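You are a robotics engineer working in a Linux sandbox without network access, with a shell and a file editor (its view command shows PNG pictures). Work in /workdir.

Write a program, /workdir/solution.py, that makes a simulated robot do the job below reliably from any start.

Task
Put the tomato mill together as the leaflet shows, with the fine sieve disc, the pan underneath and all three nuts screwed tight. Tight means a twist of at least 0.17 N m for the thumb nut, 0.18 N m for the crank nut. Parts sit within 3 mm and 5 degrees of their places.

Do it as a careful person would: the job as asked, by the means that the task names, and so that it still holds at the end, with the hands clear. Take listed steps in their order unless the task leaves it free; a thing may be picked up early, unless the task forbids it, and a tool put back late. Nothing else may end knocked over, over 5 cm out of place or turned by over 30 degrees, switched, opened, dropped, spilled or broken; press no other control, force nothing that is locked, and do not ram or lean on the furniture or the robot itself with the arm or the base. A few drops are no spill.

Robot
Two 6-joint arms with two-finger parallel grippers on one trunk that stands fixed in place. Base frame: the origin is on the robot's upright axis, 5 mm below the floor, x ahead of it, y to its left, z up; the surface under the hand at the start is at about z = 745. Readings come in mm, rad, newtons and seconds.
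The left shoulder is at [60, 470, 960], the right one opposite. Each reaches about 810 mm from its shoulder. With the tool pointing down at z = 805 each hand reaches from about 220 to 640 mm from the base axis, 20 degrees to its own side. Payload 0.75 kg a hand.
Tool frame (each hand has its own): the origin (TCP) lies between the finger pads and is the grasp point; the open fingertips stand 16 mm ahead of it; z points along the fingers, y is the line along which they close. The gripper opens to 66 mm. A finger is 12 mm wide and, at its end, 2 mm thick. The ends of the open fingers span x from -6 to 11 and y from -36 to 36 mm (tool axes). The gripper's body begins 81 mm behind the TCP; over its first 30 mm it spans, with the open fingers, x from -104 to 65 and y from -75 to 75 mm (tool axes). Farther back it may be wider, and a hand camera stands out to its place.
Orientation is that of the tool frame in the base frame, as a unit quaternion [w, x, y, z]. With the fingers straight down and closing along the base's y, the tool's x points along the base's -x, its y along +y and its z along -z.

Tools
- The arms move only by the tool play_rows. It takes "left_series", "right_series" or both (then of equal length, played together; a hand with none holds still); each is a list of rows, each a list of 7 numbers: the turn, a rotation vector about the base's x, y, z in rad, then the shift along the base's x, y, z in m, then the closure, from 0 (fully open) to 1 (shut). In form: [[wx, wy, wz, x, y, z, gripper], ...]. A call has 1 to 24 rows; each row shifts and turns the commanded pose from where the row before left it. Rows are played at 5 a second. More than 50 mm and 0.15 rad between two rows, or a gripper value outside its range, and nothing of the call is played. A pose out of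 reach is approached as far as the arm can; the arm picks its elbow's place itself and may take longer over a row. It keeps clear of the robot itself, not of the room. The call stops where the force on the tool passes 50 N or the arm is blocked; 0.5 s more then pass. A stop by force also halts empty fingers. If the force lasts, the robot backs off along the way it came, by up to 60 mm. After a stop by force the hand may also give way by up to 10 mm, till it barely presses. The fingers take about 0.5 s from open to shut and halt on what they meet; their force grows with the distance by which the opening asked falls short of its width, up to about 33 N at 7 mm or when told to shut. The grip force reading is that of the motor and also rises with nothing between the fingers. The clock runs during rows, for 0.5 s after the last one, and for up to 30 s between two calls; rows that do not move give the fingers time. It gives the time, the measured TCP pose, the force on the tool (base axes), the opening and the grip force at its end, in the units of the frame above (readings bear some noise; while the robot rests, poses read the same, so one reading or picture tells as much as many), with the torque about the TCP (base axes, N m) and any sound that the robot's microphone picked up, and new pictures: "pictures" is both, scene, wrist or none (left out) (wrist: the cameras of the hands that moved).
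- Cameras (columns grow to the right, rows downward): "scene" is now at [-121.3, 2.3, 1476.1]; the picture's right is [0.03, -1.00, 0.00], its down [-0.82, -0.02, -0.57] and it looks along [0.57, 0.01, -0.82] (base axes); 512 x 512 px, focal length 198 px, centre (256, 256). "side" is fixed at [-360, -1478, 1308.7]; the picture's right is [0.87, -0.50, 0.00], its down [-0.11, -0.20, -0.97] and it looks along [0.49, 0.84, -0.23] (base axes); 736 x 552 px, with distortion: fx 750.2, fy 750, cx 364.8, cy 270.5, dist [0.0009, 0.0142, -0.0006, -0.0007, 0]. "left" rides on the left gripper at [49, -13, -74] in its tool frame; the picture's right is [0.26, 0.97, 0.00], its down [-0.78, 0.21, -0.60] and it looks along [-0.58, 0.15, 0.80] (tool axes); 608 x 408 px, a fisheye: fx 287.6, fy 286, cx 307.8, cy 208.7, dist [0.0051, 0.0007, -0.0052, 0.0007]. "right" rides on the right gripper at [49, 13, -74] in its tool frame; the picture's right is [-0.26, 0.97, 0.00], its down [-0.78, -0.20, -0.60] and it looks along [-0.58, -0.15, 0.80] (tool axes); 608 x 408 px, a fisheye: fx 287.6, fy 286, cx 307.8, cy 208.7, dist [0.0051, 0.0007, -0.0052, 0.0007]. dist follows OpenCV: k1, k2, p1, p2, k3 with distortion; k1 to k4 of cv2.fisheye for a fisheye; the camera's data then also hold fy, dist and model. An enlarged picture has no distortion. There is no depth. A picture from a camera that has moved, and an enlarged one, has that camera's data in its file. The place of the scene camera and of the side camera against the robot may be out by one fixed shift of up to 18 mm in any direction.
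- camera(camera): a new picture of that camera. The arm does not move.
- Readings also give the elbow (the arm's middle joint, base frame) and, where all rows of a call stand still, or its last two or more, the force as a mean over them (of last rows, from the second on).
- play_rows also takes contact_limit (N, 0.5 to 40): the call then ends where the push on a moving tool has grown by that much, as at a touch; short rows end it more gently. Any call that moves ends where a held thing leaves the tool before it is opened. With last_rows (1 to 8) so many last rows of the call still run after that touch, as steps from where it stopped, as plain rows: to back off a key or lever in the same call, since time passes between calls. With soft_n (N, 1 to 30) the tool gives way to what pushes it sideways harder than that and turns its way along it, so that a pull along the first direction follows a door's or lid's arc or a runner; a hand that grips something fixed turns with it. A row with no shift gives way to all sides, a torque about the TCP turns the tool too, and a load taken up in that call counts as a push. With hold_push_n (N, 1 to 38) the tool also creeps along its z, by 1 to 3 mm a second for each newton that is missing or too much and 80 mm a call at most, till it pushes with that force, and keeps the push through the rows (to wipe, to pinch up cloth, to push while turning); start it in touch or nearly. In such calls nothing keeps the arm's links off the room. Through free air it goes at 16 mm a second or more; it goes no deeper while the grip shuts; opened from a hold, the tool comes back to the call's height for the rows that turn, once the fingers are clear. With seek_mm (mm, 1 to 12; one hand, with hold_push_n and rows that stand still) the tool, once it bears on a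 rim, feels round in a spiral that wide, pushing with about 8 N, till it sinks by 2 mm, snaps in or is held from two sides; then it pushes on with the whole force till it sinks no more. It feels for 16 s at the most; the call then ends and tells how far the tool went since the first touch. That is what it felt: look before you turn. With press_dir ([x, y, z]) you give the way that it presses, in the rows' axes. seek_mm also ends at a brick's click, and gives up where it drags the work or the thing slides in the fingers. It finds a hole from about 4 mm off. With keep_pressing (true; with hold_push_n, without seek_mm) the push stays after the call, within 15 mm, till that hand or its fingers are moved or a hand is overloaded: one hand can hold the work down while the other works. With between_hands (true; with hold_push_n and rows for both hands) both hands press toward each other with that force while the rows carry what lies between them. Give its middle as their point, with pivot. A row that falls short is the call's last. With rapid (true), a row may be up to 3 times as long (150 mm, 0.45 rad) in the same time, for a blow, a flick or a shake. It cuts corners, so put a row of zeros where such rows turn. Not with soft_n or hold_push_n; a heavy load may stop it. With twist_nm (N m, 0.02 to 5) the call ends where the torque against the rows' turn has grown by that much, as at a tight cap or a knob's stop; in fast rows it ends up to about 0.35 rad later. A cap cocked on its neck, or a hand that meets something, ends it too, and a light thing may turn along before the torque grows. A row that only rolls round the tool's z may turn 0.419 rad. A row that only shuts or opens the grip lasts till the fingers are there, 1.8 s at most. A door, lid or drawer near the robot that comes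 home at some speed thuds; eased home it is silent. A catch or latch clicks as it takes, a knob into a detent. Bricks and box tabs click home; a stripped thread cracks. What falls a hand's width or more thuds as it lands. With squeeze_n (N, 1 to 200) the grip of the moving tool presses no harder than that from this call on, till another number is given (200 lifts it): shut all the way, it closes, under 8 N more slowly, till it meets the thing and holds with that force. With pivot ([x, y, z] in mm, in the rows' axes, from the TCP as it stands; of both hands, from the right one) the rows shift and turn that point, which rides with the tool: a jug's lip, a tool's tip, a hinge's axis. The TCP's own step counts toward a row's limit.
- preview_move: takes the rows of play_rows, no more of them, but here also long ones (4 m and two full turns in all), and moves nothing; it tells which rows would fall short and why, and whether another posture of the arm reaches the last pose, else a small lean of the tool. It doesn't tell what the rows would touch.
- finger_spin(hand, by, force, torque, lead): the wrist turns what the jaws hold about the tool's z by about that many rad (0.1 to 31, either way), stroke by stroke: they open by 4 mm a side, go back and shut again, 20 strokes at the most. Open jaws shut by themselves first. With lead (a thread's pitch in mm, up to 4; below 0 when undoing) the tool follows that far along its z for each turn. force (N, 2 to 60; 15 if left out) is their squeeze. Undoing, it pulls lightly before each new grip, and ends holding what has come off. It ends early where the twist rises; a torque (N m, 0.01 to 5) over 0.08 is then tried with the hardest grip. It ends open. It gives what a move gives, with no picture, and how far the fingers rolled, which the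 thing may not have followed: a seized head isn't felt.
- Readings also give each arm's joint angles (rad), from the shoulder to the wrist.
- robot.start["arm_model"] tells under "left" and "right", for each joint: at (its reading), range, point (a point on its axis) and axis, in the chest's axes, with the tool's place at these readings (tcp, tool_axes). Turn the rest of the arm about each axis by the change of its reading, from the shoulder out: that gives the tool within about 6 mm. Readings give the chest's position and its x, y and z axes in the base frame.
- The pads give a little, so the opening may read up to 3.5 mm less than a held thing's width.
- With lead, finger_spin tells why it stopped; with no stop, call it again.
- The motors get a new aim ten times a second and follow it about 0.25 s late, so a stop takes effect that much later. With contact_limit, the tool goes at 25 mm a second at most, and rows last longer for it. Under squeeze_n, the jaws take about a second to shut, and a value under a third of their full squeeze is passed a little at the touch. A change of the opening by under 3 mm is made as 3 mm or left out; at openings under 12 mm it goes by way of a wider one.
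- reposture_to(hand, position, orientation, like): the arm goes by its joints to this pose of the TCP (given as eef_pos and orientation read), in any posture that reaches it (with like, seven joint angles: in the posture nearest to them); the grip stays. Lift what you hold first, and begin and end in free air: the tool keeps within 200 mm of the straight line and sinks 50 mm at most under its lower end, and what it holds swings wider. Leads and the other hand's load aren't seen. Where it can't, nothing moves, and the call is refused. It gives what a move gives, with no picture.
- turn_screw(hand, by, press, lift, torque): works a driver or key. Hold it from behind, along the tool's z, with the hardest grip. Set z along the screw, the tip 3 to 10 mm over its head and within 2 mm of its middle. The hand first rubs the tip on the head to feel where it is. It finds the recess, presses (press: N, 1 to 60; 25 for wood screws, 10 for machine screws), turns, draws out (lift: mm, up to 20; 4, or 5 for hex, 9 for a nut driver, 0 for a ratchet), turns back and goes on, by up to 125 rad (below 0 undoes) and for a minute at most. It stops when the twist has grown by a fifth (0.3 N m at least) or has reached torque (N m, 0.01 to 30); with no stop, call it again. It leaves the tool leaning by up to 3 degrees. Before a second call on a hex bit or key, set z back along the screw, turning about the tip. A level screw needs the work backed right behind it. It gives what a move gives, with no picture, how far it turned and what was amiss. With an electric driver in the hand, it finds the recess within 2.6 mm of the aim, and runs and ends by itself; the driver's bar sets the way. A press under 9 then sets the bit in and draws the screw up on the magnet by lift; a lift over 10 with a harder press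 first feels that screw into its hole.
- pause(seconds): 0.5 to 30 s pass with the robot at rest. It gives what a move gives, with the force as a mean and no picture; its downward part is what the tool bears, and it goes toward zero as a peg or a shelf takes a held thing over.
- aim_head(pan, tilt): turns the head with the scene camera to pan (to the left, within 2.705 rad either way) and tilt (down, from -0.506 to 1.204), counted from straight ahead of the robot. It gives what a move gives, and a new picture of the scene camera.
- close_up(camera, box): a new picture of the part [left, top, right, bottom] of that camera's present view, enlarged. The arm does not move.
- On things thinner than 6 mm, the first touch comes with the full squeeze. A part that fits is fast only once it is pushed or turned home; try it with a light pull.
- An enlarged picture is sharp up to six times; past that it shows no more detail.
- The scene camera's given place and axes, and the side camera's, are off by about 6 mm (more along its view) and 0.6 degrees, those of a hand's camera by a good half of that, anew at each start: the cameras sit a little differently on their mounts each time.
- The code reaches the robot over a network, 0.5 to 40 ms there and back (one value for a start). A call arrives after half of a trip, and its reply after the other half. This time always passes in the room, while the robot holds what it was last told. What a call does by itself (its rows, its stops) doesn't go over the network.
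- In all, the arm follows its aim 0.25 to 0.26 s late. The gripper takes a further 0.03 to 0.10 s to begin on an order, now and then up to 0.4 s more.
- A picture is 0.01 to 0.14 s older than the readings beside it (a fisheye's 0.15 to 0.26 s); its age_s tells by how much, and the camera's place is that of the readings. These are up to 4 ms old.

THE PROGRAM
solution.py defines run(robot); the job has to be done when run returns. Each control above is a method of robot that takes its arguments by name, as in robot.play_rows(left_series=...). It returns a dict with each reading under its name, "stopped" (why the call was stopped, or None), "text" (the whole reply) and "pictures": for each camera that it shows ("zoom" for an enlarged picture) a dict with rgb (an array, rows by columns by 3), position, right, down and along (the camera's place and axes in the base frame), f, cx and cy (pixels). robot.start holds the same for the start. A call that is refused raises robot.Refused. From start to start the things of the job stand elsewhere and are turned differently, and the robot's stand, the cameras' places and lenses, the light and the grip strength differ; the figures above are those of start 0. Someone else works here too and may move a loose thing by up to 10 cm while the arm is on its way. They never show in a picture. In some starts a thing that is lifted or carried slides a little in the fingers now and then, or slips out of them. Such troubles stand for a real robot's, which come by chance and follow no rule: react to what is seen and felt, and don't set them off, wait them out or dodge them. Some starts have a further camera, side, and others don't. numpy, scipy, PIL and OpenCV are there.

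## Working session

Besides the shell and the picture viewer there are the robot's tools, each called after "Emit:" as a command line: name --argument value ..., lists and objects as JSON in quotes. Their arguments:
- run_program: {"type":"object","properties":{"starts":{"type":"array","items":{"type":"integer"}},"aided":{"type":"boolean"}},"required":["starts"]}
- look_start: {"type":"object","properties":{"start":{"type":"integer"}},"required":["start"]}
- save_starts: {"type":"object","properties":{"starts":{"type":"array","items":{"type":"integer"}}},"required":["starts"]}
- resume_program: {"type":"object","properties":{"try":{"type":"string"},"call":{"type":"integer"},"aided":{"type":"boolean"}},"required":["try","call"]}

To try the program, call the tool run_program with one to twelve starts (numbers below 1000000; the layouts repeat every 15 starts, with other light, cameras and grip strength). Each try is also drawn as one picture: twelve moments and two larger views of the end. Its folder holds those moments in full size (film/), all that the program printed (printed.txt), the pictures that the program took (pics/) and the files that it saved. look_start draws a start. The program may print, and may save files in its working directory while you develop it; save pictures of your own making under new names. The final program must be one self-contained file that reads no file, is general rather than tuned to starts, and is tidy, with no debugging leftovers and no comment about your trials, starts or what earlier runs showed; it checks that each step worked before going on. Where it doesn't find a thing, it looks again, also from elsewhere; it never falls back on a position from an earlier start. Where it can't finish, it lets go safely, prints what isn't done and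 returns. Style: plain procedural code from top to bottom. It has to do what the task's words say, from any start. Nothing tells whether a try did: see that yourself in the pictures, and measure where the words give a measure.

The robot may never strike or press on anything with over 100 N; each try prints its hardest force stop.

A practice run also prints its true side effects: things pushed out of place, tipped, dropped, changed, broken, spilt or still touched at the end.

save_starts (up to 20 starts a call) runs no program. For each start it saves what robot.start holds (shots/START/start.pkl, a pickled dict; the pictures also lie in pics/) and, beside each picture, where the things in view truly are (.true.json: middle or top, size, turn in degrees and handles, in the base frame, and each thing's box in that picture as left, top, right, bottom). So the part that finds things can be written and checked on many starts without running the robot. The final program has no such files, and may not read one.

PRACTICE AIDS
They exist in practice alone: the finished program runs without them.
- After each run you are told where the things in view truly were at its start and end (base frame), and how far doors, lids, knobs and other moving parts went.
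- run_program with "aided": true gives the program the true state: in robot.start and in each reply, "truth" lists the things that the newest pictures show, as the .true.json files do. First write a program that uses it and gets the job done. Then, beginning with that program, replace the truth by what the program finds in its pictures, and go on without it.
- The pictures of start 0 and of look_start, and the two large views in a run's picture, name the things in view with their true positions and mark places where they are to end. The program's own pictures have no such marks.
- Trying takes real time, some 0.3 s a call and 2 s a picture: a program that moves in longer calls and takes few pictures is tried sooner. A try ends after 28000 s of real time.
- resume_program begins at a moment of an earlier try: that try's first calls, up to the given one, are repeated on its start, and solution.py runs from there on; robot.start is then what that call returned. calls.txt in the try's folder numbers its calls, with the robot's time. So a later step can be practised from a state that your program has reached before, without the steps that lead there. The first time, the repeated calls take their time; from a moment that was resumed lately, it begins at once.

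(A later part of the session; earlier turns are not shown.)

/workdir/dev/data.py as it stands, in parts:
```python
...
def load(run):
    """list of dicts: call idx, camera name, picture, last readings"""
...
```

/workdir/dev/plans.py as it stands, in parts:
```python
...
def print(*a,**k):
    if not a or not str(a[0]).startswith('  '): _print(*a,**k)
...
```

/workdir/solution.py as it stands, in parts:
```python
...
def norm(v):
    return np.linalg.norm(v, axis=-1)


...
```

Emit:
run_program --starts '[79,80,81,82,83,84,85,86,87,88,89,90]' --aided false

```text
start 79: the program ran to its end; ended at 1749 s after 1458 calls; force stops 0; side effects: none; picture: runs/066_start79/film.png
truly, at the start (base frame, mm): mill frame middle [618.0, 81.0, 823.0], turned -104.0 degrees; catch pan middle [629.0, 422.0, 772.0], turned -96.0 degrees; fine sieve disc middle [538.0, 290.0, 759.0], turned -96.0 degrees; paddle rotor middle [613.0, -138.0, 804.0], turned -91.0 degrees; coil spring middle [634.0, -271.0, 766.0], turned -91.0 degrees; cross bar middle [512.0, -189.0, 763.0], turned -91.0 degrees; crank middle [587.0, -233.0, 769.0], turned -91.0 degrees; thumb nut middle [452.0, -117.0, 756.0], turned -91.0 degrees; thumb nut middle [451.0, -183.0, 756.0], turned -91.0 degrees; crank nut middle [449.0, -254.0, 758.0], turned -91.0 degrees; crank board middle [545.0, -189.0, 753.0], turned -91.0 degrees
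truly, at the end (base frame, mm): mill frame middle [291.0, -59.0, 823.0], turned 168.0 degrees; catch pan middle [300.0, -24.0, 771.0], turned 168.0 degrees; fine sieve disc middle [292.0, -59.0, 824.0], turned -148.0 degrees; paddle rotor middle [292.0, -59.0, 870.0], turned 169.0 degrees; coil spring middle [292.0, -58.0, 869.0], turned -173.0 degrees; cross bar middle [292.0, -59.0, 890.0], turned 168.0 degrees; crank middle [296.0, -30.0, 918.0], turned 170.0 degrees; thumb nut middle [206.0, -41.0, 900.0], turned -141.0 degrees; thumb nut middle [377.0, -77.0, 900.0], turned 138.0 degrees; crank nut middle [292.0, -59.0, 918.0], turned 95.0 degrees; checked towel middle [484.0, -517.0, 762.0], its own corners [[456.0, -507.0, 741.0], [583.0, -472.0, 741.0], [584.0, -562.0, 741.0], [331.0, -602.0, 741.0]], 23% lying open
The thumb nut is tight: the wrist reads 0.34 N m.
The thumb nut is tight: the wrist reads 0.32 N m.
The crank nut is tight: the wrist reads 0.34 N m.
The crank nut is tight: the wrist reads 0.33 N m.
The crank nut is tight: the wrist reads 0.32 N m.
The crank nut is tight: the wrist reads 0.33 N m.

start 80: the program ran to its end; ended at 1918 s after 1560 calls; force stops 0; side effects: none; picture: runs/066_start80/film.png
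truly, at the start (base frame, mm): mill frame middle [523.0, -68.0, 823.0], turned -98.0 degrees; catch pan middle [605.0, 281.0, 770.0], turned -99.0 degrees; fine sieve disc middle [496.0, 143.0, 756.0], turned -99.0 degrees; paddle rotor middle [564.0, -278.0, 804.0], turned -101.0 degrees; coil spring middle [563.0, -418.0, 765.0], turned -101.0 degrees; cross bar middle [452.0, -312.0, 761.0], turned -101.0 degrees; crank middle [521.0, -370.0, 767.0], turned -101.0 degrees; thumb nut middle [403.0, -227.0, 754.0], turned -101.0 degrees; thumb nut middle [390.0, -295.0, 754.0], turned -101.0 degrees; crank nut middle [376.0, -368.0, 756.0], turned -101.0 degrees; crank board middle [486.0, -318.0, 751.0], turned -101.0 degrees; checked towel middle [416.0, -657.0, 759.0], its own corners [[389.0, -645.0, 738.0], [517.0, -616.0, 738.0], [514.0, -706.0, 738.0], [260.0, -735.0, 738.0]], 23% lying open; pan board middle [579.0, 208.0, 742.0], turned -99.0 degrees; coarse sieve disc middle [641.0, 121.0, 757.0], turned -99.0 degrees
truly, at the end (base frame, mm): mill frame middle [285.0, -52.0, 823.0], turned 175.0 degrees; catch pan middle [287.0, -11.0, 769.0], turned 176.0 degrees; fine sieve disc middle [284.0, -52.0, 825.0], turned -135.0 degrees; paddle rotor middle [284.0, -51.0, 873.0], turned 177.0 degrees; coil spring middle [284.0, -51.0, 872.0], turned -176.0 degrees; cross bar middle [284.0, -52.0, 894.0], turned 175.0 degrees; crank middle [285.0, -21.0, 922.0], turned 178.0 degrees; thumb nut middle [194.0, -44.0, 905.0], turned 1.0 degrees; thumb nut middle [376.0, -59.0, 905.0], turned -25.0 degrees; crank nut middle [284.0, -51.0, 923.0], turned -32.0 degrees; checked towel middle [416.0, -657.0, 759.0], its own corners [[389.0, -645.0, 738.0],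 [517.0, -616.0, 738.0], [514.0, -706.0, 738.0], [260.0, -735.0, 738.0]], 23% lying open; crank board middle [487.0, -319.0, 751.0], turned -103.0 degrees
Trying again, as the pan is not where it was expected.
The thumb nut is tight: the wrist reads 0.33 N m.
The thumb nut is tight: the wrist reads 0.32 N m.
The crank nut is tight: the wrist reads 0.32 N m.
The crank nut is tight: the wrist reads 0.33 N m.
The crank nut is tight: the wrist reads 0.32 N m.
The crank nut is tight: the wrist reads 0.33 N m.

start 81: the program ran to its end; ended at 1883 s after 1575 calls; force stops 0; side effects: none; picture: runs/066_start81/film.png
truly, at the start (base frame, mm): mill frame middle [572.0, 63.0, 821.0], turned -85.0 degrees; catch pan middle [559.0, 423.0, 770.0], turned -86.0 degrees; fine sieve disc middle [488.0, 265.0, 757.0], turned -86.0 degrees; paddle rotor middle [624.0, -128.0, 802.0], turned -79.0 degrees; coil spring middle [674.0, -254.0, 764.0], turned -79.0 degrees; cross bar middle [536.0, -199.0, 761.0], turned -79.0 degrees; crank middle [619.0, -226.0, 767.0], turned -79.0 degrees; thumb nut middle [461.0, -142.0, 754.0], turned -79.0 degrees; thumb nut middle [474.0, -207.0, 754.0], turned -79.0 degrees; crank nut middle [489.0, -277.0, 756.0], turned -79.0 degrees; crank board middle [569.0, -193.0, 751.0], turned -79.0 degrees; pan board middle [550.0, 346.0, 743.0], turned -86.0 degrees; coarse sieve disc middle [625.0, 274.0, 759.0], turned -86.0 degrees
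truly, at the end (base frame, mm): mill frame middle [283.0, -57.0, 821.0], turned 180.0 degrees; catch pan middle [283.0, -20.0, 769.0], turned 180.0 degrees; fine sieve disc middle [283.0, -58.0, 822.0], turned -128.0 degrees; paddle rotor middle [283.0, -56.0, 869.0], turned 178.0 degrees; coil spring middle [284.0, -56.0, 867.0], turned -153.0 degrees; cross bar middle [283.0, -57.0, 888.0], turned 180.0 degrees; crank middle [283.0, -27.0, 916.0], turned -180.0 degrees; thumb nut middle [195.0, -57.0, 899.0], turned -57.0 degrees; thumb nut middle [371.0, -58.0, 899.0], turned -69.0 degrees; crank nut middle [284.0, -55.0, 917.0], turned -119.0 degrees; checked towel middle [579.0, -534.0, 760.0], its own corners [[550.0, -528.0, 739.0], [668.0, -471.0, 739.0], [685.0, -560.0, 739.0], [443.0, -644.0, 739.0]], 23% lying open; pan board middle [550.0, 346.0, 743.0], turned -86.0 degrees
Trying again, as the pan does not sit in its place.
The thumb nut is tight: the wrist reads 0.33 N m.
The thumb nut is tight: the wrist reads 0.30 N m.
The crank nut is tight: the wrist reads 0.32 N m.
The crank nut is tight: the wrist reads 0.32 N m.

start 82: the program ran to its end; ended at 2289 s after 1952 calls; force stops 0; side effects: none; picture: runs/066_start82/film.png
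truly, at the start (base frame, mm): mill frame middle [491.0, 132.0, 821.0], turned -80.0 degrees; catch pan middle [462.0, 503.0, 770.0], turned -77.0 degrees; fine sieve disc middle [414.0, 330.0, 757.0], turned -77.0 degrees; paddle rotor middle [634.0, -30.0, 802.0], turned -77.0 degrees; coil spring middle [685.0, -154.0, 765.0], turned -77.0 degrees; cross bar middle [548.0, -102.0, 761.0], turned -77.0 degrees; crank middle [631.0, -127.0, 767.0], turned -77.0 degrees; thumb nut middle [473.0, -46.0, 755.0], turned -77.0 degrees; thumb nut middle [487.0, -111.0, 755.0], turned -77.0 degrees; crank nut middle [503.0, -180.0, 756.0], turned -77.0 degrees; crank board middle [580.0, -95.0, 752.0], turned -77.0 degrees; coarse sieve disc middle [552.0, 361.0, 759.0], turned -77.0 degrees; pan board middle [465.0, 422.0, 743.0], turned -77.0 degrees
truly, at the end (base frame, mm): mill frame middle [286.0, -57.0, 821.0], turned 175.0 degrees; catch pan middle [288.0, -20.0, 769.0], turned 175.0 degrees; fine sieve disc middle [287.0, -57.0, 822.0], turned -129.0 degrees; paddle rotor middle [287.0, -56.0, 868.0], turned 173.0 degrees; coil spring middle [287.0, -55.0, 867.0], turned 169.0 degrees; cross bar middle [286.0, -57.0, 888.0], turned 175.0 degrees; crank middle [289.0, -27.0, 915.0], turned 175.0 degrees; thumb nut middle [199.0, -49.0, 898.0], turned -31.0 degrees; thumb nut middle [372.0, -64.0, 898.0], turned -20.0 degrees; crank nut middle [287.0, -56.0, 916.0], turned -89.0 degrees; pan board middle [465.0, 422.0, 743.0], turned -77.0 degrees; coarse sieve disc middle [552.0, 361.0, 759.0], turned -77.0 degrees; checked towel middle [626.0, -442.0, 761.0], its own corners [[596.0, -441.0, 740.0], [705.0, -367.0, 740.0], [735.0, -453.0, 740.0], [508.0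, -572.0, 740.0]], 23% lying open
Trying again, as the pan does not sit in its place.
The thumb nut is tight: the wrist reads 0.30 N m.
The thumb nut is tight: the wrist reads 0.30 N m.
Trying again, as the crank had to be laid out anew.
The crank nut is tight: the wrist reads 0.32 N m.
The crank nut is tight: the wrist reads 0.32 N m.
The crank nut is tight: the wrist reads 0.29 N m.

start 83: the program ran to its end; ended at 1838 s after 1474 calls; force stops 0; side effects: none; picture: runs/066_start83/film.png
truly, at the start (base frame, mm): mill frame middle [509.0, -12.0, 819.0], turned -96.0 degrees; catch pan middle [573.0, 339.0, 768.0], turned -92.0 degrees; fine sieve disc middle [488.0, 203.0, 754.0], turned -92.0 degrees; paddle rotor middle [602.0, -211.0, 800.0], turned -93.0 degrees; coil spring middle [618.0, -348.0, 761.0], turned -93.0 degrees; cross bar middle [496.0, -258.0, 758.0], turned -93.0 degrees; crank middle [571.0, -307.0, 764.0], turned -93.0 degrees; thumb nut middle [438.0, -182.0, 751.0], turned -93.0 degrees; thumb nut middle [434.0, -250.0, 751.0], turned -93.0 degrees; crank nut middle [429.0, -323.0, 752.0], turned -93.0 degrees; crank board middle [530.0, -260.0, 748.0], turned -93.0 degrees
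truly, at the end (base frame, mm): mill frame middle [283.0, -58.0, 819.0], turned 175.0 degrees; catch pan middle [288.0, -21.0, 766.0], turned 174.0 degrees; fine sieve disc middle [283.0, -59.0, 821.0], turned -129.0 degrees; paddle rotor middle [283.0, -59.0, 868.0], turned 176.0 degrees; coil spring middle [283.0, -58.0, 866.0], turned -176.0 degrees; cross bar middle [284.0, -59.0, 888.0], turned 175.0 degrees; crank middle [284.0, -29.0, 916.0], turned 177.0 degrees; thumb nut middle [194.0, -50.0, 899.0], turned -132.0 degrees; thumb nut middle [372.0, -66.0, 899.0], turned -154.0 degrees; crank nut middle [283.0, -59.0, 917.0], turned 174.0 degrees; checked towel middle [491.0, -607.0, 757.0], its own corners [[463.0, -598.0, 735.0], [587.0, -555.0, 735.0], [594.0, -645.0, 735.0], [345.0, -702.0, 736.0]], 23% lying open
Trying again, as the pan does not sit in its place.
The thumb nut is tight: the wrist reads 0.32 N m.
The thumb nut is tight: the wrist reads 0.32 N m.
The crank nut is tight: the wrist reads 0.33 N m.
The crank nut is tight: the wrist reads 0.33 N m.
The crank nut is tight: the wrist reads 0.33 N m.

start 84: the program ran to its end; ended at 1784 s after 1453 calls; force stops 0; side effects: none; picture: runs/066_start84/film.png
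truly, at the start (base frame, mm): mill frame middle [526.0, 62.0, 822.0], turned -93.0 degrees; catch pan middle [550.0, 414.0, 770.0], turned -88.0 degrees; fine sieve disc middle [468.0, 259.0, 757.0], turned -88.0 degrees; paddle rotor middle [609.0, -138.0, 803.0], turned -88.0 degrees; coil spring middle [636.0, -272.0, 765.0], turned -88.0 degrees; cross bar middle [509.0, -193.0, 761.0], turned -88.0 degrees; crank middle [587.0, -234.0, 767.0], turned -88.0 degrees; thumb nut middle [445.0, -123.0, 755.0], turned -88.0 degrees; thumb nut middle [447.0, -190.0, 755.0], turned -88.0 degrees; crank nut middle [449.0, -262.0, 756.0], turned -88.0 degrees; pan board middle [537.0, 337.0, 743.0], turned -88.0 degrees; coarse sieve disc middle [614.0, 264.0, 759.0], turned -88.0 degrees; crank board middle [543.0, -192.0, 752.0], turned -88.0 degrees
truly, at the end (base frame, mm): mill frame middle [284.0, -46.0, 822.0], turned 172.0 degrees; catch pan middle [290.0, -9.0, 769.0], turned 172.0 degrees; fine sieve disc middle [285.0, -47.0, 823.0], turned -136.0 degrees; paddle rotor middle [285.0, -47.0, 870.0], turned 171.0 degrees; coil spring middle [285.0, -46.0, 868.0], turned -165.0 degrees; cross bar middle [284.0, -47.0, 890.0], turned 172.0 degrees; crank middle [288.0, -18.0, 918.0], turned 173.0 degrees; thumb nut middle [197.0, -35.0, 901.0], turned -55.0 degrees; thumb nut middle [372.0, -58.0, 901.0], turned -65.0 degrees; crank nut middle [285.0, -47.0, 918.0], turned -111.0 degrees; checked towel middle [535.0, -542.0, 760.0], its own corners [[506.0, -536.0, 739.0], [627.0, -483.0, 739.0], [640.0, -573.0, 739.0], [396.0, -648.0, 739.0]], 23% lying open; pan board middle [537.0, 337.0, 743.0], turned -88.0 degrees
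Trying again, as the pan does not sit in its place.
The thumb nut is tight: the wrist reads 0.33 N m.
The thumb nut is tight: the wrist reads 0.32 N m.
The crank nut is tight: the wrist reads 0.32 N m.
The crank nut is tight: the wrist reads 0.32 N m.

start 85: the program ran to its end; ended at 1725 s after 1402 calls; force stops 0; side effects: none; picture: runs/066_start85/film.png
truly, at the start (base frame, mm): mill frame middle [547.0, 6.0, 824.0], turned -88.0 degrees; catch pan middle [589.0, 349.0, 772.0], turned -92.0 degrees; fine sieve disc middle [504.0, 204.0, 759.0], turned -92.0 degrees; paddle rotor middle [639.0, -221.0, 805.0], turned -93.0 degrees; coil spring middle [657.0, -355.0, 767.0], turned -93.0 degrees; cross bar middle [537.0, -268.0, 763.0], turned -93.0 degrees; crank middle [611.0, -315.0, 769.0], turned -93.0 degrees; thumb nut middle [478.0, -194.0, 757.0], turned -93.0 degrees; thumb nut middle [475.0, -261.0, 757.0], turned -93.0 degrees; crank nut middle [472.0, -332.0, 758.0], turned -93.0 degrees; coarse sieve disc middle [638.0, 199.0, 761.0], turned -92.0 degrees; pan board middle [572.0, 275.0, 745.0], turned -92.0 degrees; crank board middle [570.0, -270.0, 754.0], turned -93.0 degrees
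truly, at the end (base frame, mm): mill frame middle [293.0, -53.0, 824.0], turned 171.0 degrees; catch pan middle [299.0, -15.0, 771.0], turned 171.0 degrees; fine sieve disc middle [294.0, -52.0, 825.0], turned -135.0 degrees; paddle rotor middle [294.0, -52.0, 871.0], turned 173.0 degrees; coil spring middle [294.0, -51.0, 870.0], turned -179.0 degrees; cross bar middle [294.0, -52.0, 891.0], turned 172.0 degrees; crank middle [296.0, -23.0, 919.0], turned 175.0 degrees; thumb nut middle [380.0, -66.0, 902.0], turned 158.0 degrees; thumb nut middle [206.0, -40.0, 902.0], turned -168.0 degrees; crank nut middle [294.0, -52.0, 920.0], turned 112.0 degrees; checked towel middle [510.0, -602.0, 763.0], its own corners [[482.0, -593.0, 741.0], [606.0, -549.0, 741.0], [613.0, -640.0, 741.0], [364.0, -698.0, 742.0]], 23% lying open
The thumb nut is tight: the wrist reads 0.32 N m.
The thumb nut is tight: the wrist reads 0.33 N m.
The crank nut is tight: the wrist reads 0.32 N m.
The crank nut is tight: the wrist reads 0.33 N m.

start 86: the program ran to its end; ended at 1938 s after 1546 calls; force stops 0; side effects: none; picture: runs/066_start86/film.png
truly, at the start (base frame, mm): mill frame middle [589.0, -2.0, 825.0], turned -93.0 degrees; catch pan middle [594.0, 345.0, 774.0], turned -92.0 degrees; fine sieve disc middle [508.0, 196.0, 761.0], turned -92.0 degrees; paddle rotor middle [580.0, -213.0, 806.0], turned -97.0 degrees; coil spring middle [589.0, -348.0, 768.0], turned -97.0 degrees; cross bar middle [474.0, -253.0, 765.0], turned -97.0 degrees; crank middle [545.0, -305.0, 771.0], turned -97.0 degrees; thumb nut middle [421.0, -175.0, 758.0], turned -97.0 degrees; thumb nut middle [413.0, -242.0, 758.0], turned -97.0 degrees; crank nut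 middle [405.0, -313.0, 760.0], turned -97.0 degrees; crank board middle [508.0, -257.0, 755.0], turned -97.0 degrees
truly, at the end (base frame, mm): mill frame middle [282.0, -57.0, 825.0], turned 176.0 degrees; catch pan middle [285.0, -19.0, 773.0], turned 176.0 degrees; fine sieve disc middle [282.0, -57.0, 826.0], turned -132.0 degrees; paddle rotor middle [282.0, -56.0, 873.0], turned 88.0 degrees; coil spring middle [282.0, -56.0, 871.0], turned 160.0 degrees; cross bar middle [282.0, -57.0, 893.0], turned 176.0 degrees; crank middle [283.0, -27.0, 920.0], turned 178.0 degrees; thumb nut middle [370.0, -63.0, 903.0], turned 80.0 degrees; thumb nut middle [195.0, -50.0, 903.0], turned 133.0 degrees; crank nut middle [282.0, -56.0, 921.0], turned 61.0 degrees; checked towel middle [510.0, -608.0, 764.0], its own corners [[482.0, -599.0, 743.0], [606.0, -556.0, 743.0], [612.0, -646.0, 743.0], [363.0, -703.0, 743.0]], 23% lying open; crank board middle [511.0, -264.0, 755.0], turned -97.0 degrees
Trying again, as the pan does not sit in its place.
Trying again, as the pan does not sit in its place.
Trying again, as the right arm stopped: stopped in row 9 (right hand): the held thing left the tool; the commanded pose is now the measured one.
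The thumb nut is tight: the wrist reads 0.33 N m.
The thumb nut is tight: the wrist reads 0.34 N m.
The crank nut is tight: the wrist reads 0.32 N m.
The crank nut is tight: the wrist reads 0.32 N m.
The crank nut is tight: the wrist reads 0.32 N m.

start 87: the program ran to its end; ended at 1711 s after 1388 calls; force stops 0; side effects: none; picture: runs/066_start87/film.png
truly, at the start (base frame, mm): mill frame middle [637.0, 64.0, 833.0], turned -92.0 degrees; catch pan middle [625.0, 418.0, 780.0], turned -94.0 degrees; fine sieve disc middle [526.0, 277.0, 767.0], turned -94.0 degrees; paddle rotor middle [614.0, -141.0, 814.0], turned -92.0 degrees; coil spring middle [634.0, -279.0, 775.0], turned -92.0 degrees; cross bar middle [509.0, -192.0, 771.0], turned -92.0 degrees; crank middle [586.0, -239.0, 777.0], turned -92.0 degrees; thumb nut middle [448.0, -116.0, 764.0], turned -92.0 degrees; thumb nut middle [446.0, -184.0, 764.0], turned -92.0 degrees; crank nut middle [443.0, -258.0, 766.0], turned -92.0 degrees; crank board middle [544.0, -193.0, 762.0], turned -92.0 degrees; checked towel middle [507.0, -529.0, 770.0], its own corners [[480.0, -519.0, 749.0], [605.0, -480.0, 749.0], [608.0, -571.0, 749.0], [357.0, -619.0, 749.0]], 23% lying open
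truly, at the end (base frame, mm): mill frame middle [280.0, -60.0, 833.0], turned 172.0 degrees; catch pan middle [285.0, -23.0, 779.0], turned 171.0 degrees; fine sieve disc middle [280.0, -60.0, 835.0], turned -137.0 degrees; paddle rotor middle [280.0, -60.0, 882.0], turned 173.0 degrees; coil spring middle [280.0, -60.0, 881.0], turned -166.0 degrees; cross bar middle [280.0, -60.0, 903.0], turned 172.0 degrees; crank middle [282.0, -30.0, 931.0], turned 175.0 degrees; thumb nut middle [369.0, -73.0, 914.0], turned -95.0 degrees; thumb nut middle [191.0, -48.0, 914.0], turned -46.0 degrees; crank nut middle [280.0, -60.0, 932.0], turned -160.0 degrees; checked towel middle [507.0, -529.0, 770.0], its own corners [[480.0, -519.0, 749.0], [605.0, -480.0, 749.0], [608.0, -571.0, 749.0], [357.0, -619.0, 749.0]], 23% lying open
Trying again, as the pan is not where it was expected.
The thumb nut is tight: the wrist reads 0.34 N m.
The thumb nut is tight: the wrist reads 0.33 N m.
The crank nut is tight: the wrist reads 0.33 N m.
The crank nut is tight: the wrist reads 0.33 N m.
The crank nut is tight: the wrist reads 0.33 N m.

start 88: the program ran to its end; ended at 2162 s after 1705 calls; force stops 0; side effects: none; picture: runs/066_start88/film.png
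truly, at the start (base frame, mm): mill frame middle [616.0, 108.0, 831.0], turned -89.0 degrees; catch pan middle [599.0, 460.0, 779.0], turned -92.0 degrees; fine sieve disc middle [508.0, 317.0, 766.0], turned -92.0 degrees; paddle rotor middle [607.0, -99.0, 812.0], turned -86.0 degrees; coil spring middle [640.0, -234.0, 773.0], turned -86.0 degrees; cross bar middle [508.0, -160.0, 770.0], turned -86.0 degrees; crank middle [588.0, -198.0, 776.0], turned -86.0 degrees; thumb nut middle [440.0, -91.0, 763.0], turned -86.0 degrees; thumb nut middle [444.0, -159.0, 763.0], turned -86.0 degrees; crank nut middle [449.0, -232.0, 765.0], turned -86.0 degrees; crank board middle [542.0, -157.0, 760.0], turned -86.0 degrees; pan board middle [582.0, 388.0, 752.0], turned -92.0 degrees; coarse sieve disc middle [653.0, 312.0, 767.0], turned -92.0 degrees
truly, at the end (base frame, mm): mill frame middle [288.0, -51.0, 831.0], turned 165.0 degrees; catch pan middle [297.0, -13.0, 778.0], turned 166.0 degrees; fine sieve disc middle [288.0, -52.0, 833.0], turned -135.0 degrees; paddle rotor middle [287.0, -52.0, 880.0], turned 164.0 degrees; coil spring middle [288.0, -52.0, 879.0], turned -170.0 degrees; cross bar middle [288.0, -52.0, 901.0], turned 165.0 degrees; crank middle [294.0, -23.0, 929.0], turned 166.0 degrees; thumb nut middle [201.0, -28.0, 911.0], turned 92.0 degrees; thumb nut middle [374.0, -74.0, 911.0], turned 171.0 degrees; crank nut middle [287.0, -52.0, 929.0], turned 102.0 degrees; checked towel middle [520.0, -490.0, 769.0], its own corners [[492.0, -481.0, 748.0], [615.0, -437.0, 748.0], [623.0, -527.0, 748.0], [374.0, -586.0, 748.0]], 23% lying open; pan board middle [582.0, 388.0, 752.0], turned -92.0 degrees
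Trying again, as the frame is not where it was expected.
Trying again, as the pan is not where it was expected.
The thumb nut is tight: the wrist reads 0.33 N m.
The thumb nut is tight: the wrist reads 0.33 N m.
The crank nut is tight: the wrist reads 0.32 N m.
The crank nut is tight: the wrist reads 0.32 N m.
The crank nut is tight: the wrist reads 0.32 N m.

start 89: the program ran to its end; ended at 1674 s after 1336 calls; force stops 0; side effects: none; picture: runs/066_start89/film.png
truly, at the start (base frame, mm): mill frame middle [527.0, 67.0, 817.0], turned -95.0 degrees; catch pan middle [566.0, 418.0, 767.0], turned -87.0 degrees; fine sieve disc middle [491.0, 269.0, 754.0], turned -87.0 degrees; paddle rotor middle [644.0, -141.0, 798.0], turned -88.0 degrees; coil spring middle [671.0, -272.0, 761.0], turned -88.0 degrees; cross bar middle [546.0, -196.0, 758.0], turned -88.0 degrees; crank middle [622.0, -236.0, 764.0], turned -88.0 degrees; thumb nut middle [483.0, -127.0, 751.0], turned -88.0 degrees; thumb nut middle [485.0, -193.0, 751.0], turned -88.0 degrees; crank nut middle [487.0, -263.0, 753.0], turned -88.0 degrees; crank board middle [579.0, -195.0, 749.0], turned -88.0 degrees; pan board middle [555.0, 345.0, 740.0], turned -87.0 degrees; coarse sieve disc middle [630.0, 276.0, 756.0], turned -87.0 degrees
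truly, at the end (base frame, mm): mill frame middle [283.0, -53.0, 817.0], turned 172.0 degrees; catch pan middle [288.0, -17.0, 766.0], turned 172.0 degrees; fine sieve disc middle [282.0, -52.0, 819.0], turned -124.0 degrees; paddle rotor middle [282.0, -52.0, 864.0], turned 173.0 degrees; coil spring middle [282.0, -52.0, 863.0], turned 178.0 degrees; cross bar middle [283.0, -53.0, 884.0], turned 172.0 degrees; crank middle [285.0, -24.0, 911.0], turned 173.0 degrees; thumb nut middle [197.0, -41.0, 894.0], turned -113.0 degrees; thumb nut middle [369.0, -65.0, 894.0], turned -104.0 degrees; crank nut middle [282.0, -52.0, 912.0], turned -170.0 degrees; checked towel middle [573.0, -535.0, 757.0], its own corners [[544.0, -529.0, 736.0], [663.0, -474.0, 736.0], [679.0, -563.0, 736.0], [436.0, -644.0, 736.0]], 23% lying open; pan board middle [555.0, 345.0, 740.0], turned -87.0 degrees
Trying again, as the pan does not sit in its place.
The thumb nut is tight: the wrist reads 0.35 N m.
The thumb nut is tight: the wrist reads 0.33 N m.
The crank nut is tight: the wrist reads 0.32 N m.
The crank nut is tight: the wrist reads 0.33 N m.
The crank nut is tight: the wrist reads 0.32 N m.

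start 90: the program ran to its end; ended at 1796 s after 1426 calls; force stops 0; side effects: none; picture: runs/066_start90/film.png
truly, at the start (base frame, mm): mill frame middle [499.0, 21.0, 828.0], turned -89.0 degrees; catch pan middle [554.0, 367.0, 778.0], turned -89.0 degrees; fine sieve disc middle [475.0, 216.0, 765.0], turned -89.0 degrees; paddle rotor middle [616.0, -200.0, 809.0], turned -99.0 degrees; coil spring middle [619.0, -335.0, 771.0], turned -99.0 degrees; cross bar middle [510.0, -236.0, 768.0], turned -99.0 degrees; crank middle [578.0, -290.0, 774.0], turned -99.0 degrees; thumb nut middle [460.0, -156.0, 761.0], turned -99.0 degrees; thumb nut middle [449.0, -222.0, 761.0], turned -99.0 degrees; crank nut middle [438.0, -292.0, 763.0], turned -99.0 degrees; crank board middle [542.0, -241.0, 758.0], turned -99.0 degrees
truly, at the end (base frame, mm): mill frame middle [284.0, -60.0, 828.0], turned 174.0 degrees; catch pan middle [288.0, -24.0, 776.0], turned 173.0 degrees; fine sieve disc middle [284.0, -60.0, 829.0], turned -129.0 degrees; paddle rotor middle [284.0, -60.0, 875.0], turned 174.0 degrees; coil spring middle [284.0, -60.0, 874.0], turned -176.0 degrees; cross bar middle [284.0, -60.0, 895.0], turned 174.0 degrees; crank middle [287.0, -31.0, 923.0], turned 174.0 degrees; thumb nut middle [197.0, -51.0, 906.0], turned 166.0 degrees; thumb nut middle [371.0, -69.0, 906.0], turned 153.0 degrees; crank nut middle [284.0, -60.0, 923.0], turned 98.0 degrees; checked towel middle [517.0, -588.0, 767.0], its own corners [[489.0, -580.0, 746.0], [610.0, -531.0, 746.0], [622.0, -621.0, 746.0], [375.0, -690.0, 746.0]], 23% lying open; pan board middle [541.0, 292.0, 750.0], turned -89.0 degrees
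The thumb nut is tight: the wrist reads 0.32 N m.
The thumb nut is tight: the wrist reads 0.32 N m.
The crank nut is tight: the wrist reads 0.32 N m.
The crank nut is tight: the wrist reads 0.34 N m.
```

```bash
cd /workdir && cmp solution.py /tmp/final_v65.py && echo same; cat > /tmp/e66.py <<'EOF'
import numpy as np
# mill, pan, disc, rotor, spring, bar, crank, nut, nut, crank nut
R={79:[(291,-59,823,168),(300,-24,771,168),(292,-59,824),(292,-59,870,169),(292,-58,869),(292,-59,890,168),(296,-30,918,170),(206,-41,900),(377,-77,900),(292,-59,918)],
80:[(285,-52,823,175),(287,-11,769,176),(284,-52,825),(284,-51,873,177),(284,-51,872),(284,-52,894,175),(285,-21,922,178),(194,-44,905),(376,-59,905),(284,-51,923)],
81:[(283,-57,821,180),(283,-20,769,180),(283,-58,822),(283,-56,869,178),(284,-56,867),(283,-57,888,180),(283,-27,916,180),(195,-57,899),(371,-58,899),(284,-55,917)],
82:[(286,-57,821,175),(288,-20,769,175),(287,-57,822),(287,-56,868,173),(287,-55,867),(286,-57,888,175),(289,-27,915,175),(199,-49,898),(372,-64,898),(287,-56,916)],
83:[(283,-58,819,175),(288,-21,766,174),(283,-59,821),(283,-59,868,176),(283,-58,866),(284,-59,888,175),(284,-29,916,177),(194,-50,899),(372,-66,899),(283,-59,917)],
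84:[(284,-46,822,172),(290,-9,769,172),(285,-47,823),(285,-47,870,171),(285,-46,868),(284,-47,890,172),(288,-18,918,173),(197,-35,901),(372,-58,901),(285,-47,918)],
85:[(293,-53,824,171),(299,-15,771,171),(294,-52,825),(294,-52,871,173),(294,-51,870),(294,-52,891,172),(296,-23,919,175),(206,-40,902),(380,-66,902),(294,-52,920)],
86:[(282,-57,825,176),(285,-19,773,176),(282,-57,826),(282,-56,873,88),(282,-56,871),(282,-57,893,176),(283,-27,920,178),(195,-50,903),(370,-63,903),(282,-56,921)],
87:[(280,-60,833,172),(285,-23,779,171),(280,-60,835),(280,-60,882,173),(280,-60,881),(280,-60,903,172),(282,-30,931,175),(191,-48,914),(369,-73,914),(280,-60,932)],
88:[(288,-51,831,165),(297,-13,778,166),(288,-52,833),(287,-52,880,164),(288,-52,879),(288,-52,901,165),(294,-23,929,166),(201,-28,911),(374,-74,911),(287,-52,929)],
89:[(283,-53,817,172),(288,-17,766,172),(282,-52,819),(282,-52,864,173),(282,-52,863),(283,-53,884,172),(285,-24,911,173),(197,-41,894),(369,-65,894),(282,-52,912)],
90:[(284,-60,828,174),(288,-24,776,173),(284,-60,829),(284,-60,875,174),(284,-60,874),(284,-60,895,174),(287,-31,923,174),(197,-51,906),(371,-69,906),(284,-60,923)]}
print('start scale pan disc rotor spring bar crank nut nut cranknut')
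for s,r in R.items():
    m=np.array(r[0][:3]);a=np.radians(r[0][3]-180);M=np.array([[np.cos(a),np.sin(a),0],[-np.sin(a),np.cos(a),0],[0,0,1]])
    sc=np.linalg.norm(np.subtract(r[7],r[8]))/176
    print(s,'%.3f'%sc,*[str(np.round(M@(np.array(p[:3])-m)/sc).astype(int).tolist()+([p[3]-r[0][3]] if len(p)>3 else [])).replace(' ','') for p in r[1:]],'c-r',(r[6][3]-r[3][3]+45)%90-45)
EOF
python3 /tmp/e66.py; grep -n -i "left the tool\|thud\|crack" runs/066_start*/calls.txt | cut -c1-200 | head; sed -n 1,3p runs/066_start86/calls.txt; grep -n "aim_head" runs/066_start86/calls.txt | tail -12
```

```text
same
start scale pan disc rotor spring bar crank nut nut cranknut
79 0.993 [2,36,-52,0] [1,0,1] [1,0,47,1] [1,1,46] [1,0,67,0] [-1,30,96,2] [-88,0,78] [88,0,78] [1,0,96] c-r 1
80 1.038 [-2,40,-52,1] [-1,0,2] [-1,1,48,2] [-1,1,47] [-1,0,68,0] [-3,30,95,3] [-88,0,79] [88,1,79] [-1,1,96] c-r 1
81 1.000 [0,37,-52,0] [0,-1,1] [0,1,48,-2] [1,1,46] [0,0,67,0] [0,30,95,0] [-88,0,78] [88,-1,78] [1,2,96] c-r 2
82 0.987 [-1,38,-53,0] [1,0,1] [1,1,48,-2] [1,2,47] [0,0,68,0] [0,31,95,0] [-89,0,78] [87,1,78] [1,1,96] c-r 2
83 1.015 [2,37,-52,-1] [0,-1,2] [0,-1,48,1] [0,0,46] [1,-1,68,0] [-2,29,96,2] [-88,0,79] [88,0,79] [0,-1,97] c-r 1
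84 1.003 [1,37,-53,0] [1,-1,1] [1,-1,48,-1] [1,0,46] [0,-1,68,0] [0,28,96,1] [-87,-1,79] [89,0,79] [1,-1,96] c-r 2
85 1.000 [0,38,-53,0] [1,1,1] [1,1,47,2] [1,2,46] [1,1,67,1] [-2,30,95,4] [-88,-1,78] [88,1,78] [1,1,96] c-r 2
86 0.997 [0,38,-52,0] [0,0,1] [0,1,48,-88] [0,1,46] [0,0,68,0] [-1,30,95,2] [-88,1,78] [88,0,78] [0,1,96] c-r 0
87 1.021 [0,37,-53,-1] [0,0,2] [0,0,48,1] [0,0,47] [0,0,69,0] [-2,29,96,3] [-88,0,79] [88,0,79] [0,0,97] c-r 2
88 1.017 [-1,38,-52,1] [0,-1,2] [-1,-1,48,-1] [0,-1,47] [0,-1,69,0] [-1,28,96,1] [-88,0,79] [88,0,79] [-1,-1,96] c-r 2
89 0.987 [0,37,-52,0] [-1,1,2] [-1,1,48,1] [-1,1,47] [0,0,68,0] [-2,29,95,1] [-88,0,78] [88,0,78] [-1,1,96] c-r 0
90 0.994 [0,36,-52,-1] [0,0,1] [0,0,47,0] [0,0,46] [0,0,67,0] [0,29,96,0] [-88,0,78] [88,0,78] [0,0,96] c-r 0
1 5.4 s play_rows
2 9.4 s play_rows
3 11.7 s play_rows
4:4 12.8 s aim_head
```

View /workdir/runs/066_start86/film.png

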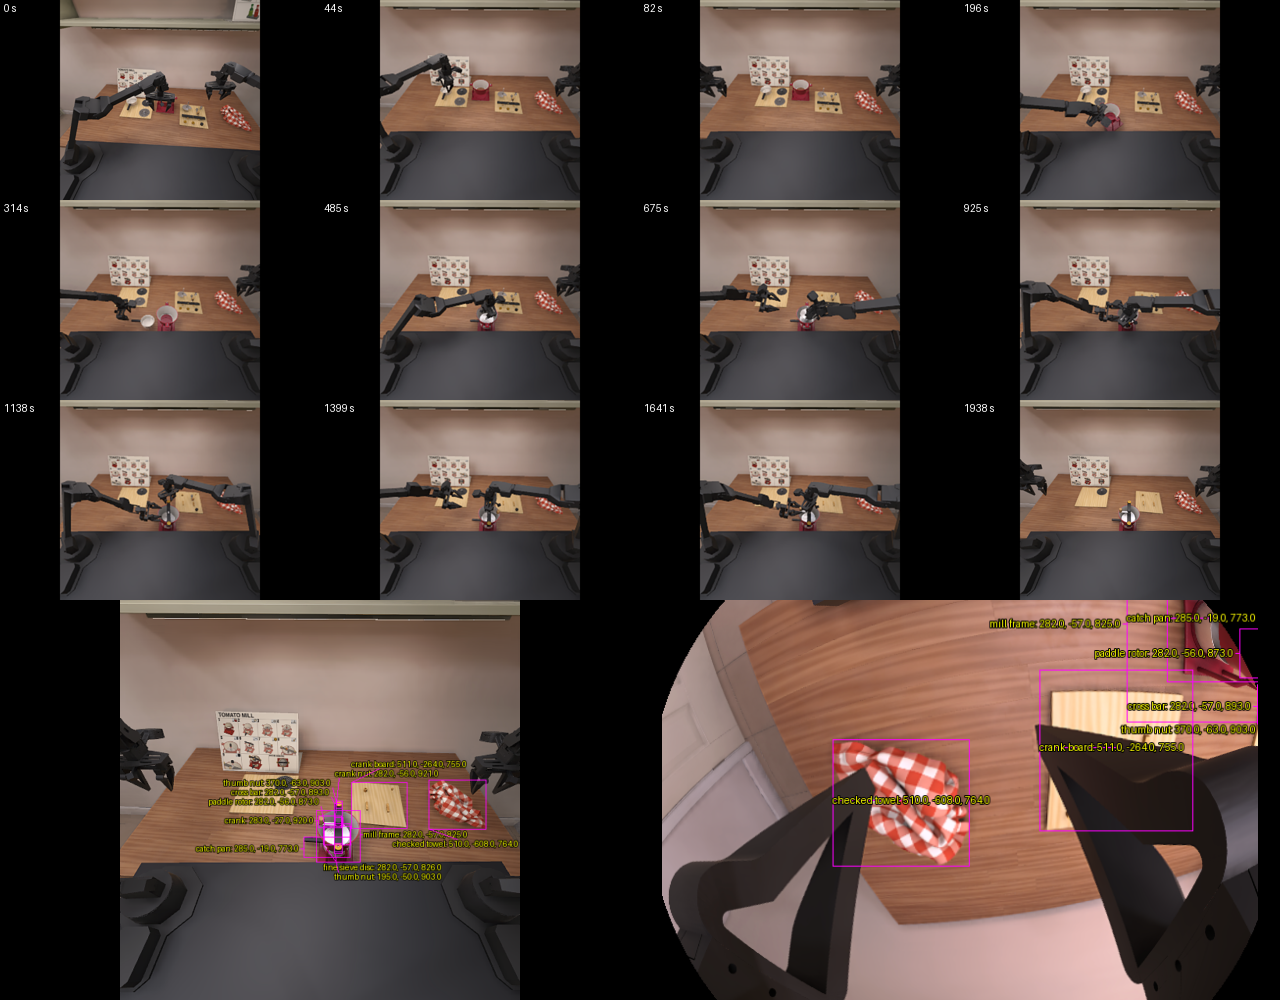

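```bash
cd /workdir && cat > /tmp/p86.py <<'EOF'
import glob,json,cv2,numpy as np
F=sorted(glob.glob('runs/066_start86/pics/*_zoom.png'),key=lambda f:int(f.split('/')[-1].split('_')[0]))
print(len(F))
cams=''
for f in F:
    try: p=json.load(open(f[:-4]+'.json')); z=p['position'][2]; cams+='S' if z>1400 else ('L' if p['position'][1]>20 else 'R')
    except Exception: cams+='?'
print(cams)
k=cams.rfind('SSSSSS')
sel=F[max(k-8,0):k+16]
ims=[cv2.putText(cv2.resize(cv2.imread(f),(200,200)),f.split('/')[-1][:4],(3,15),0,0.5,(0,255,255)) for f in sel]
ims+=[ims[0]*0]*(-len(ims)%6)
cv2.imwrite('/tmp/m86.png',np.vstack([np.hstack(ims[i:i+6]) for i in range(0,len(ims),6)]))
EOF
python3 /tmp/p86.py
```

```text
337
LLLLLLLLLLRRRRRRRRRRSSSSSSSSSSSSLSSSSSSSLSSSSSSSRSSSSSSSLLLLLLLLSSSSSSSLLLLLSSSSSSSLLLLLLLRRRSLLRLRRRSSSSSSSLSSSSSSRRRRLRLRLRLRLRRRLRLRLRLRLRRRLRLRLRLRLRRRLRLRLRLRRLRLRLRLRLRLRLRLRLRLRLRLRLRLRLRLLRLRLRRLRLRLRLRRLRLRLRLRLRLRLRLRLRLRLRLRLRLRLRLLRLRLRRLRLRLRLRLRLRLRLRLRLRRRLRLRLRLRRLRLRLRLRLRLRLRLRLRLRLRLRLRLRLRLLRLRLLRRLRLLRLRLLRRLRLLRLR
```

View /tmp/m86.png

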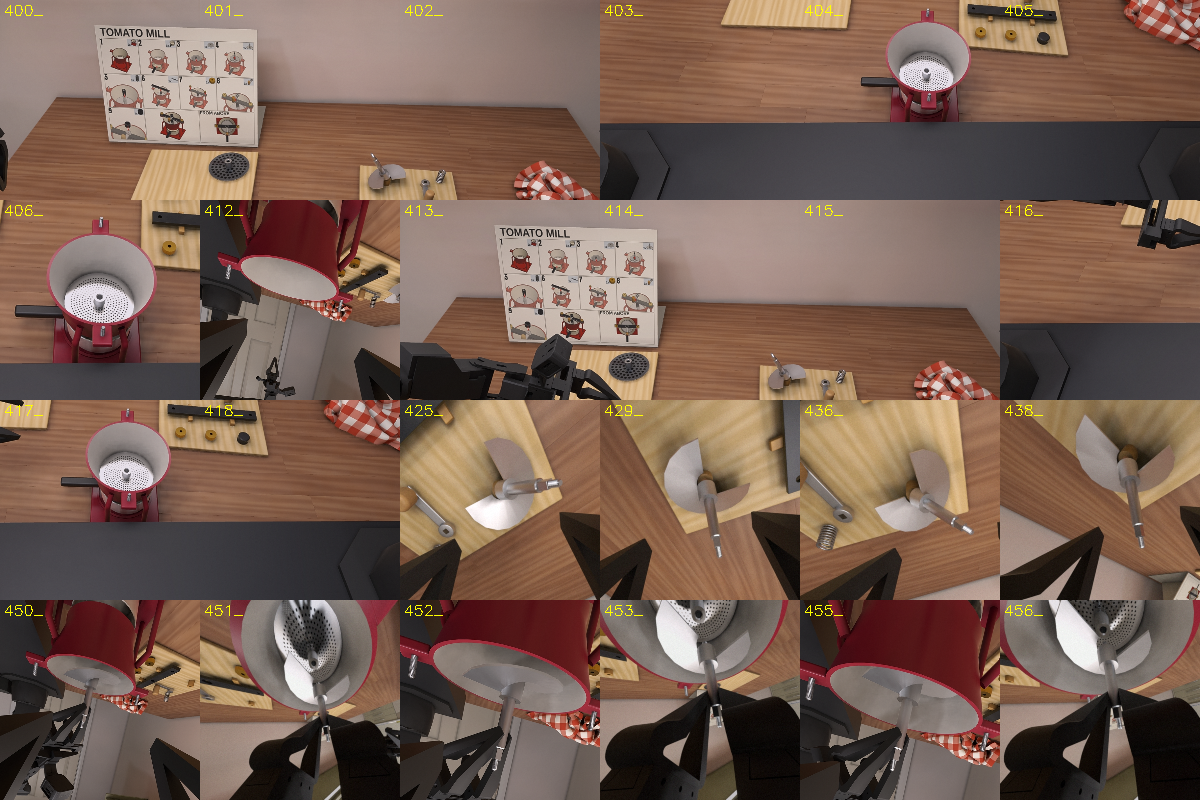

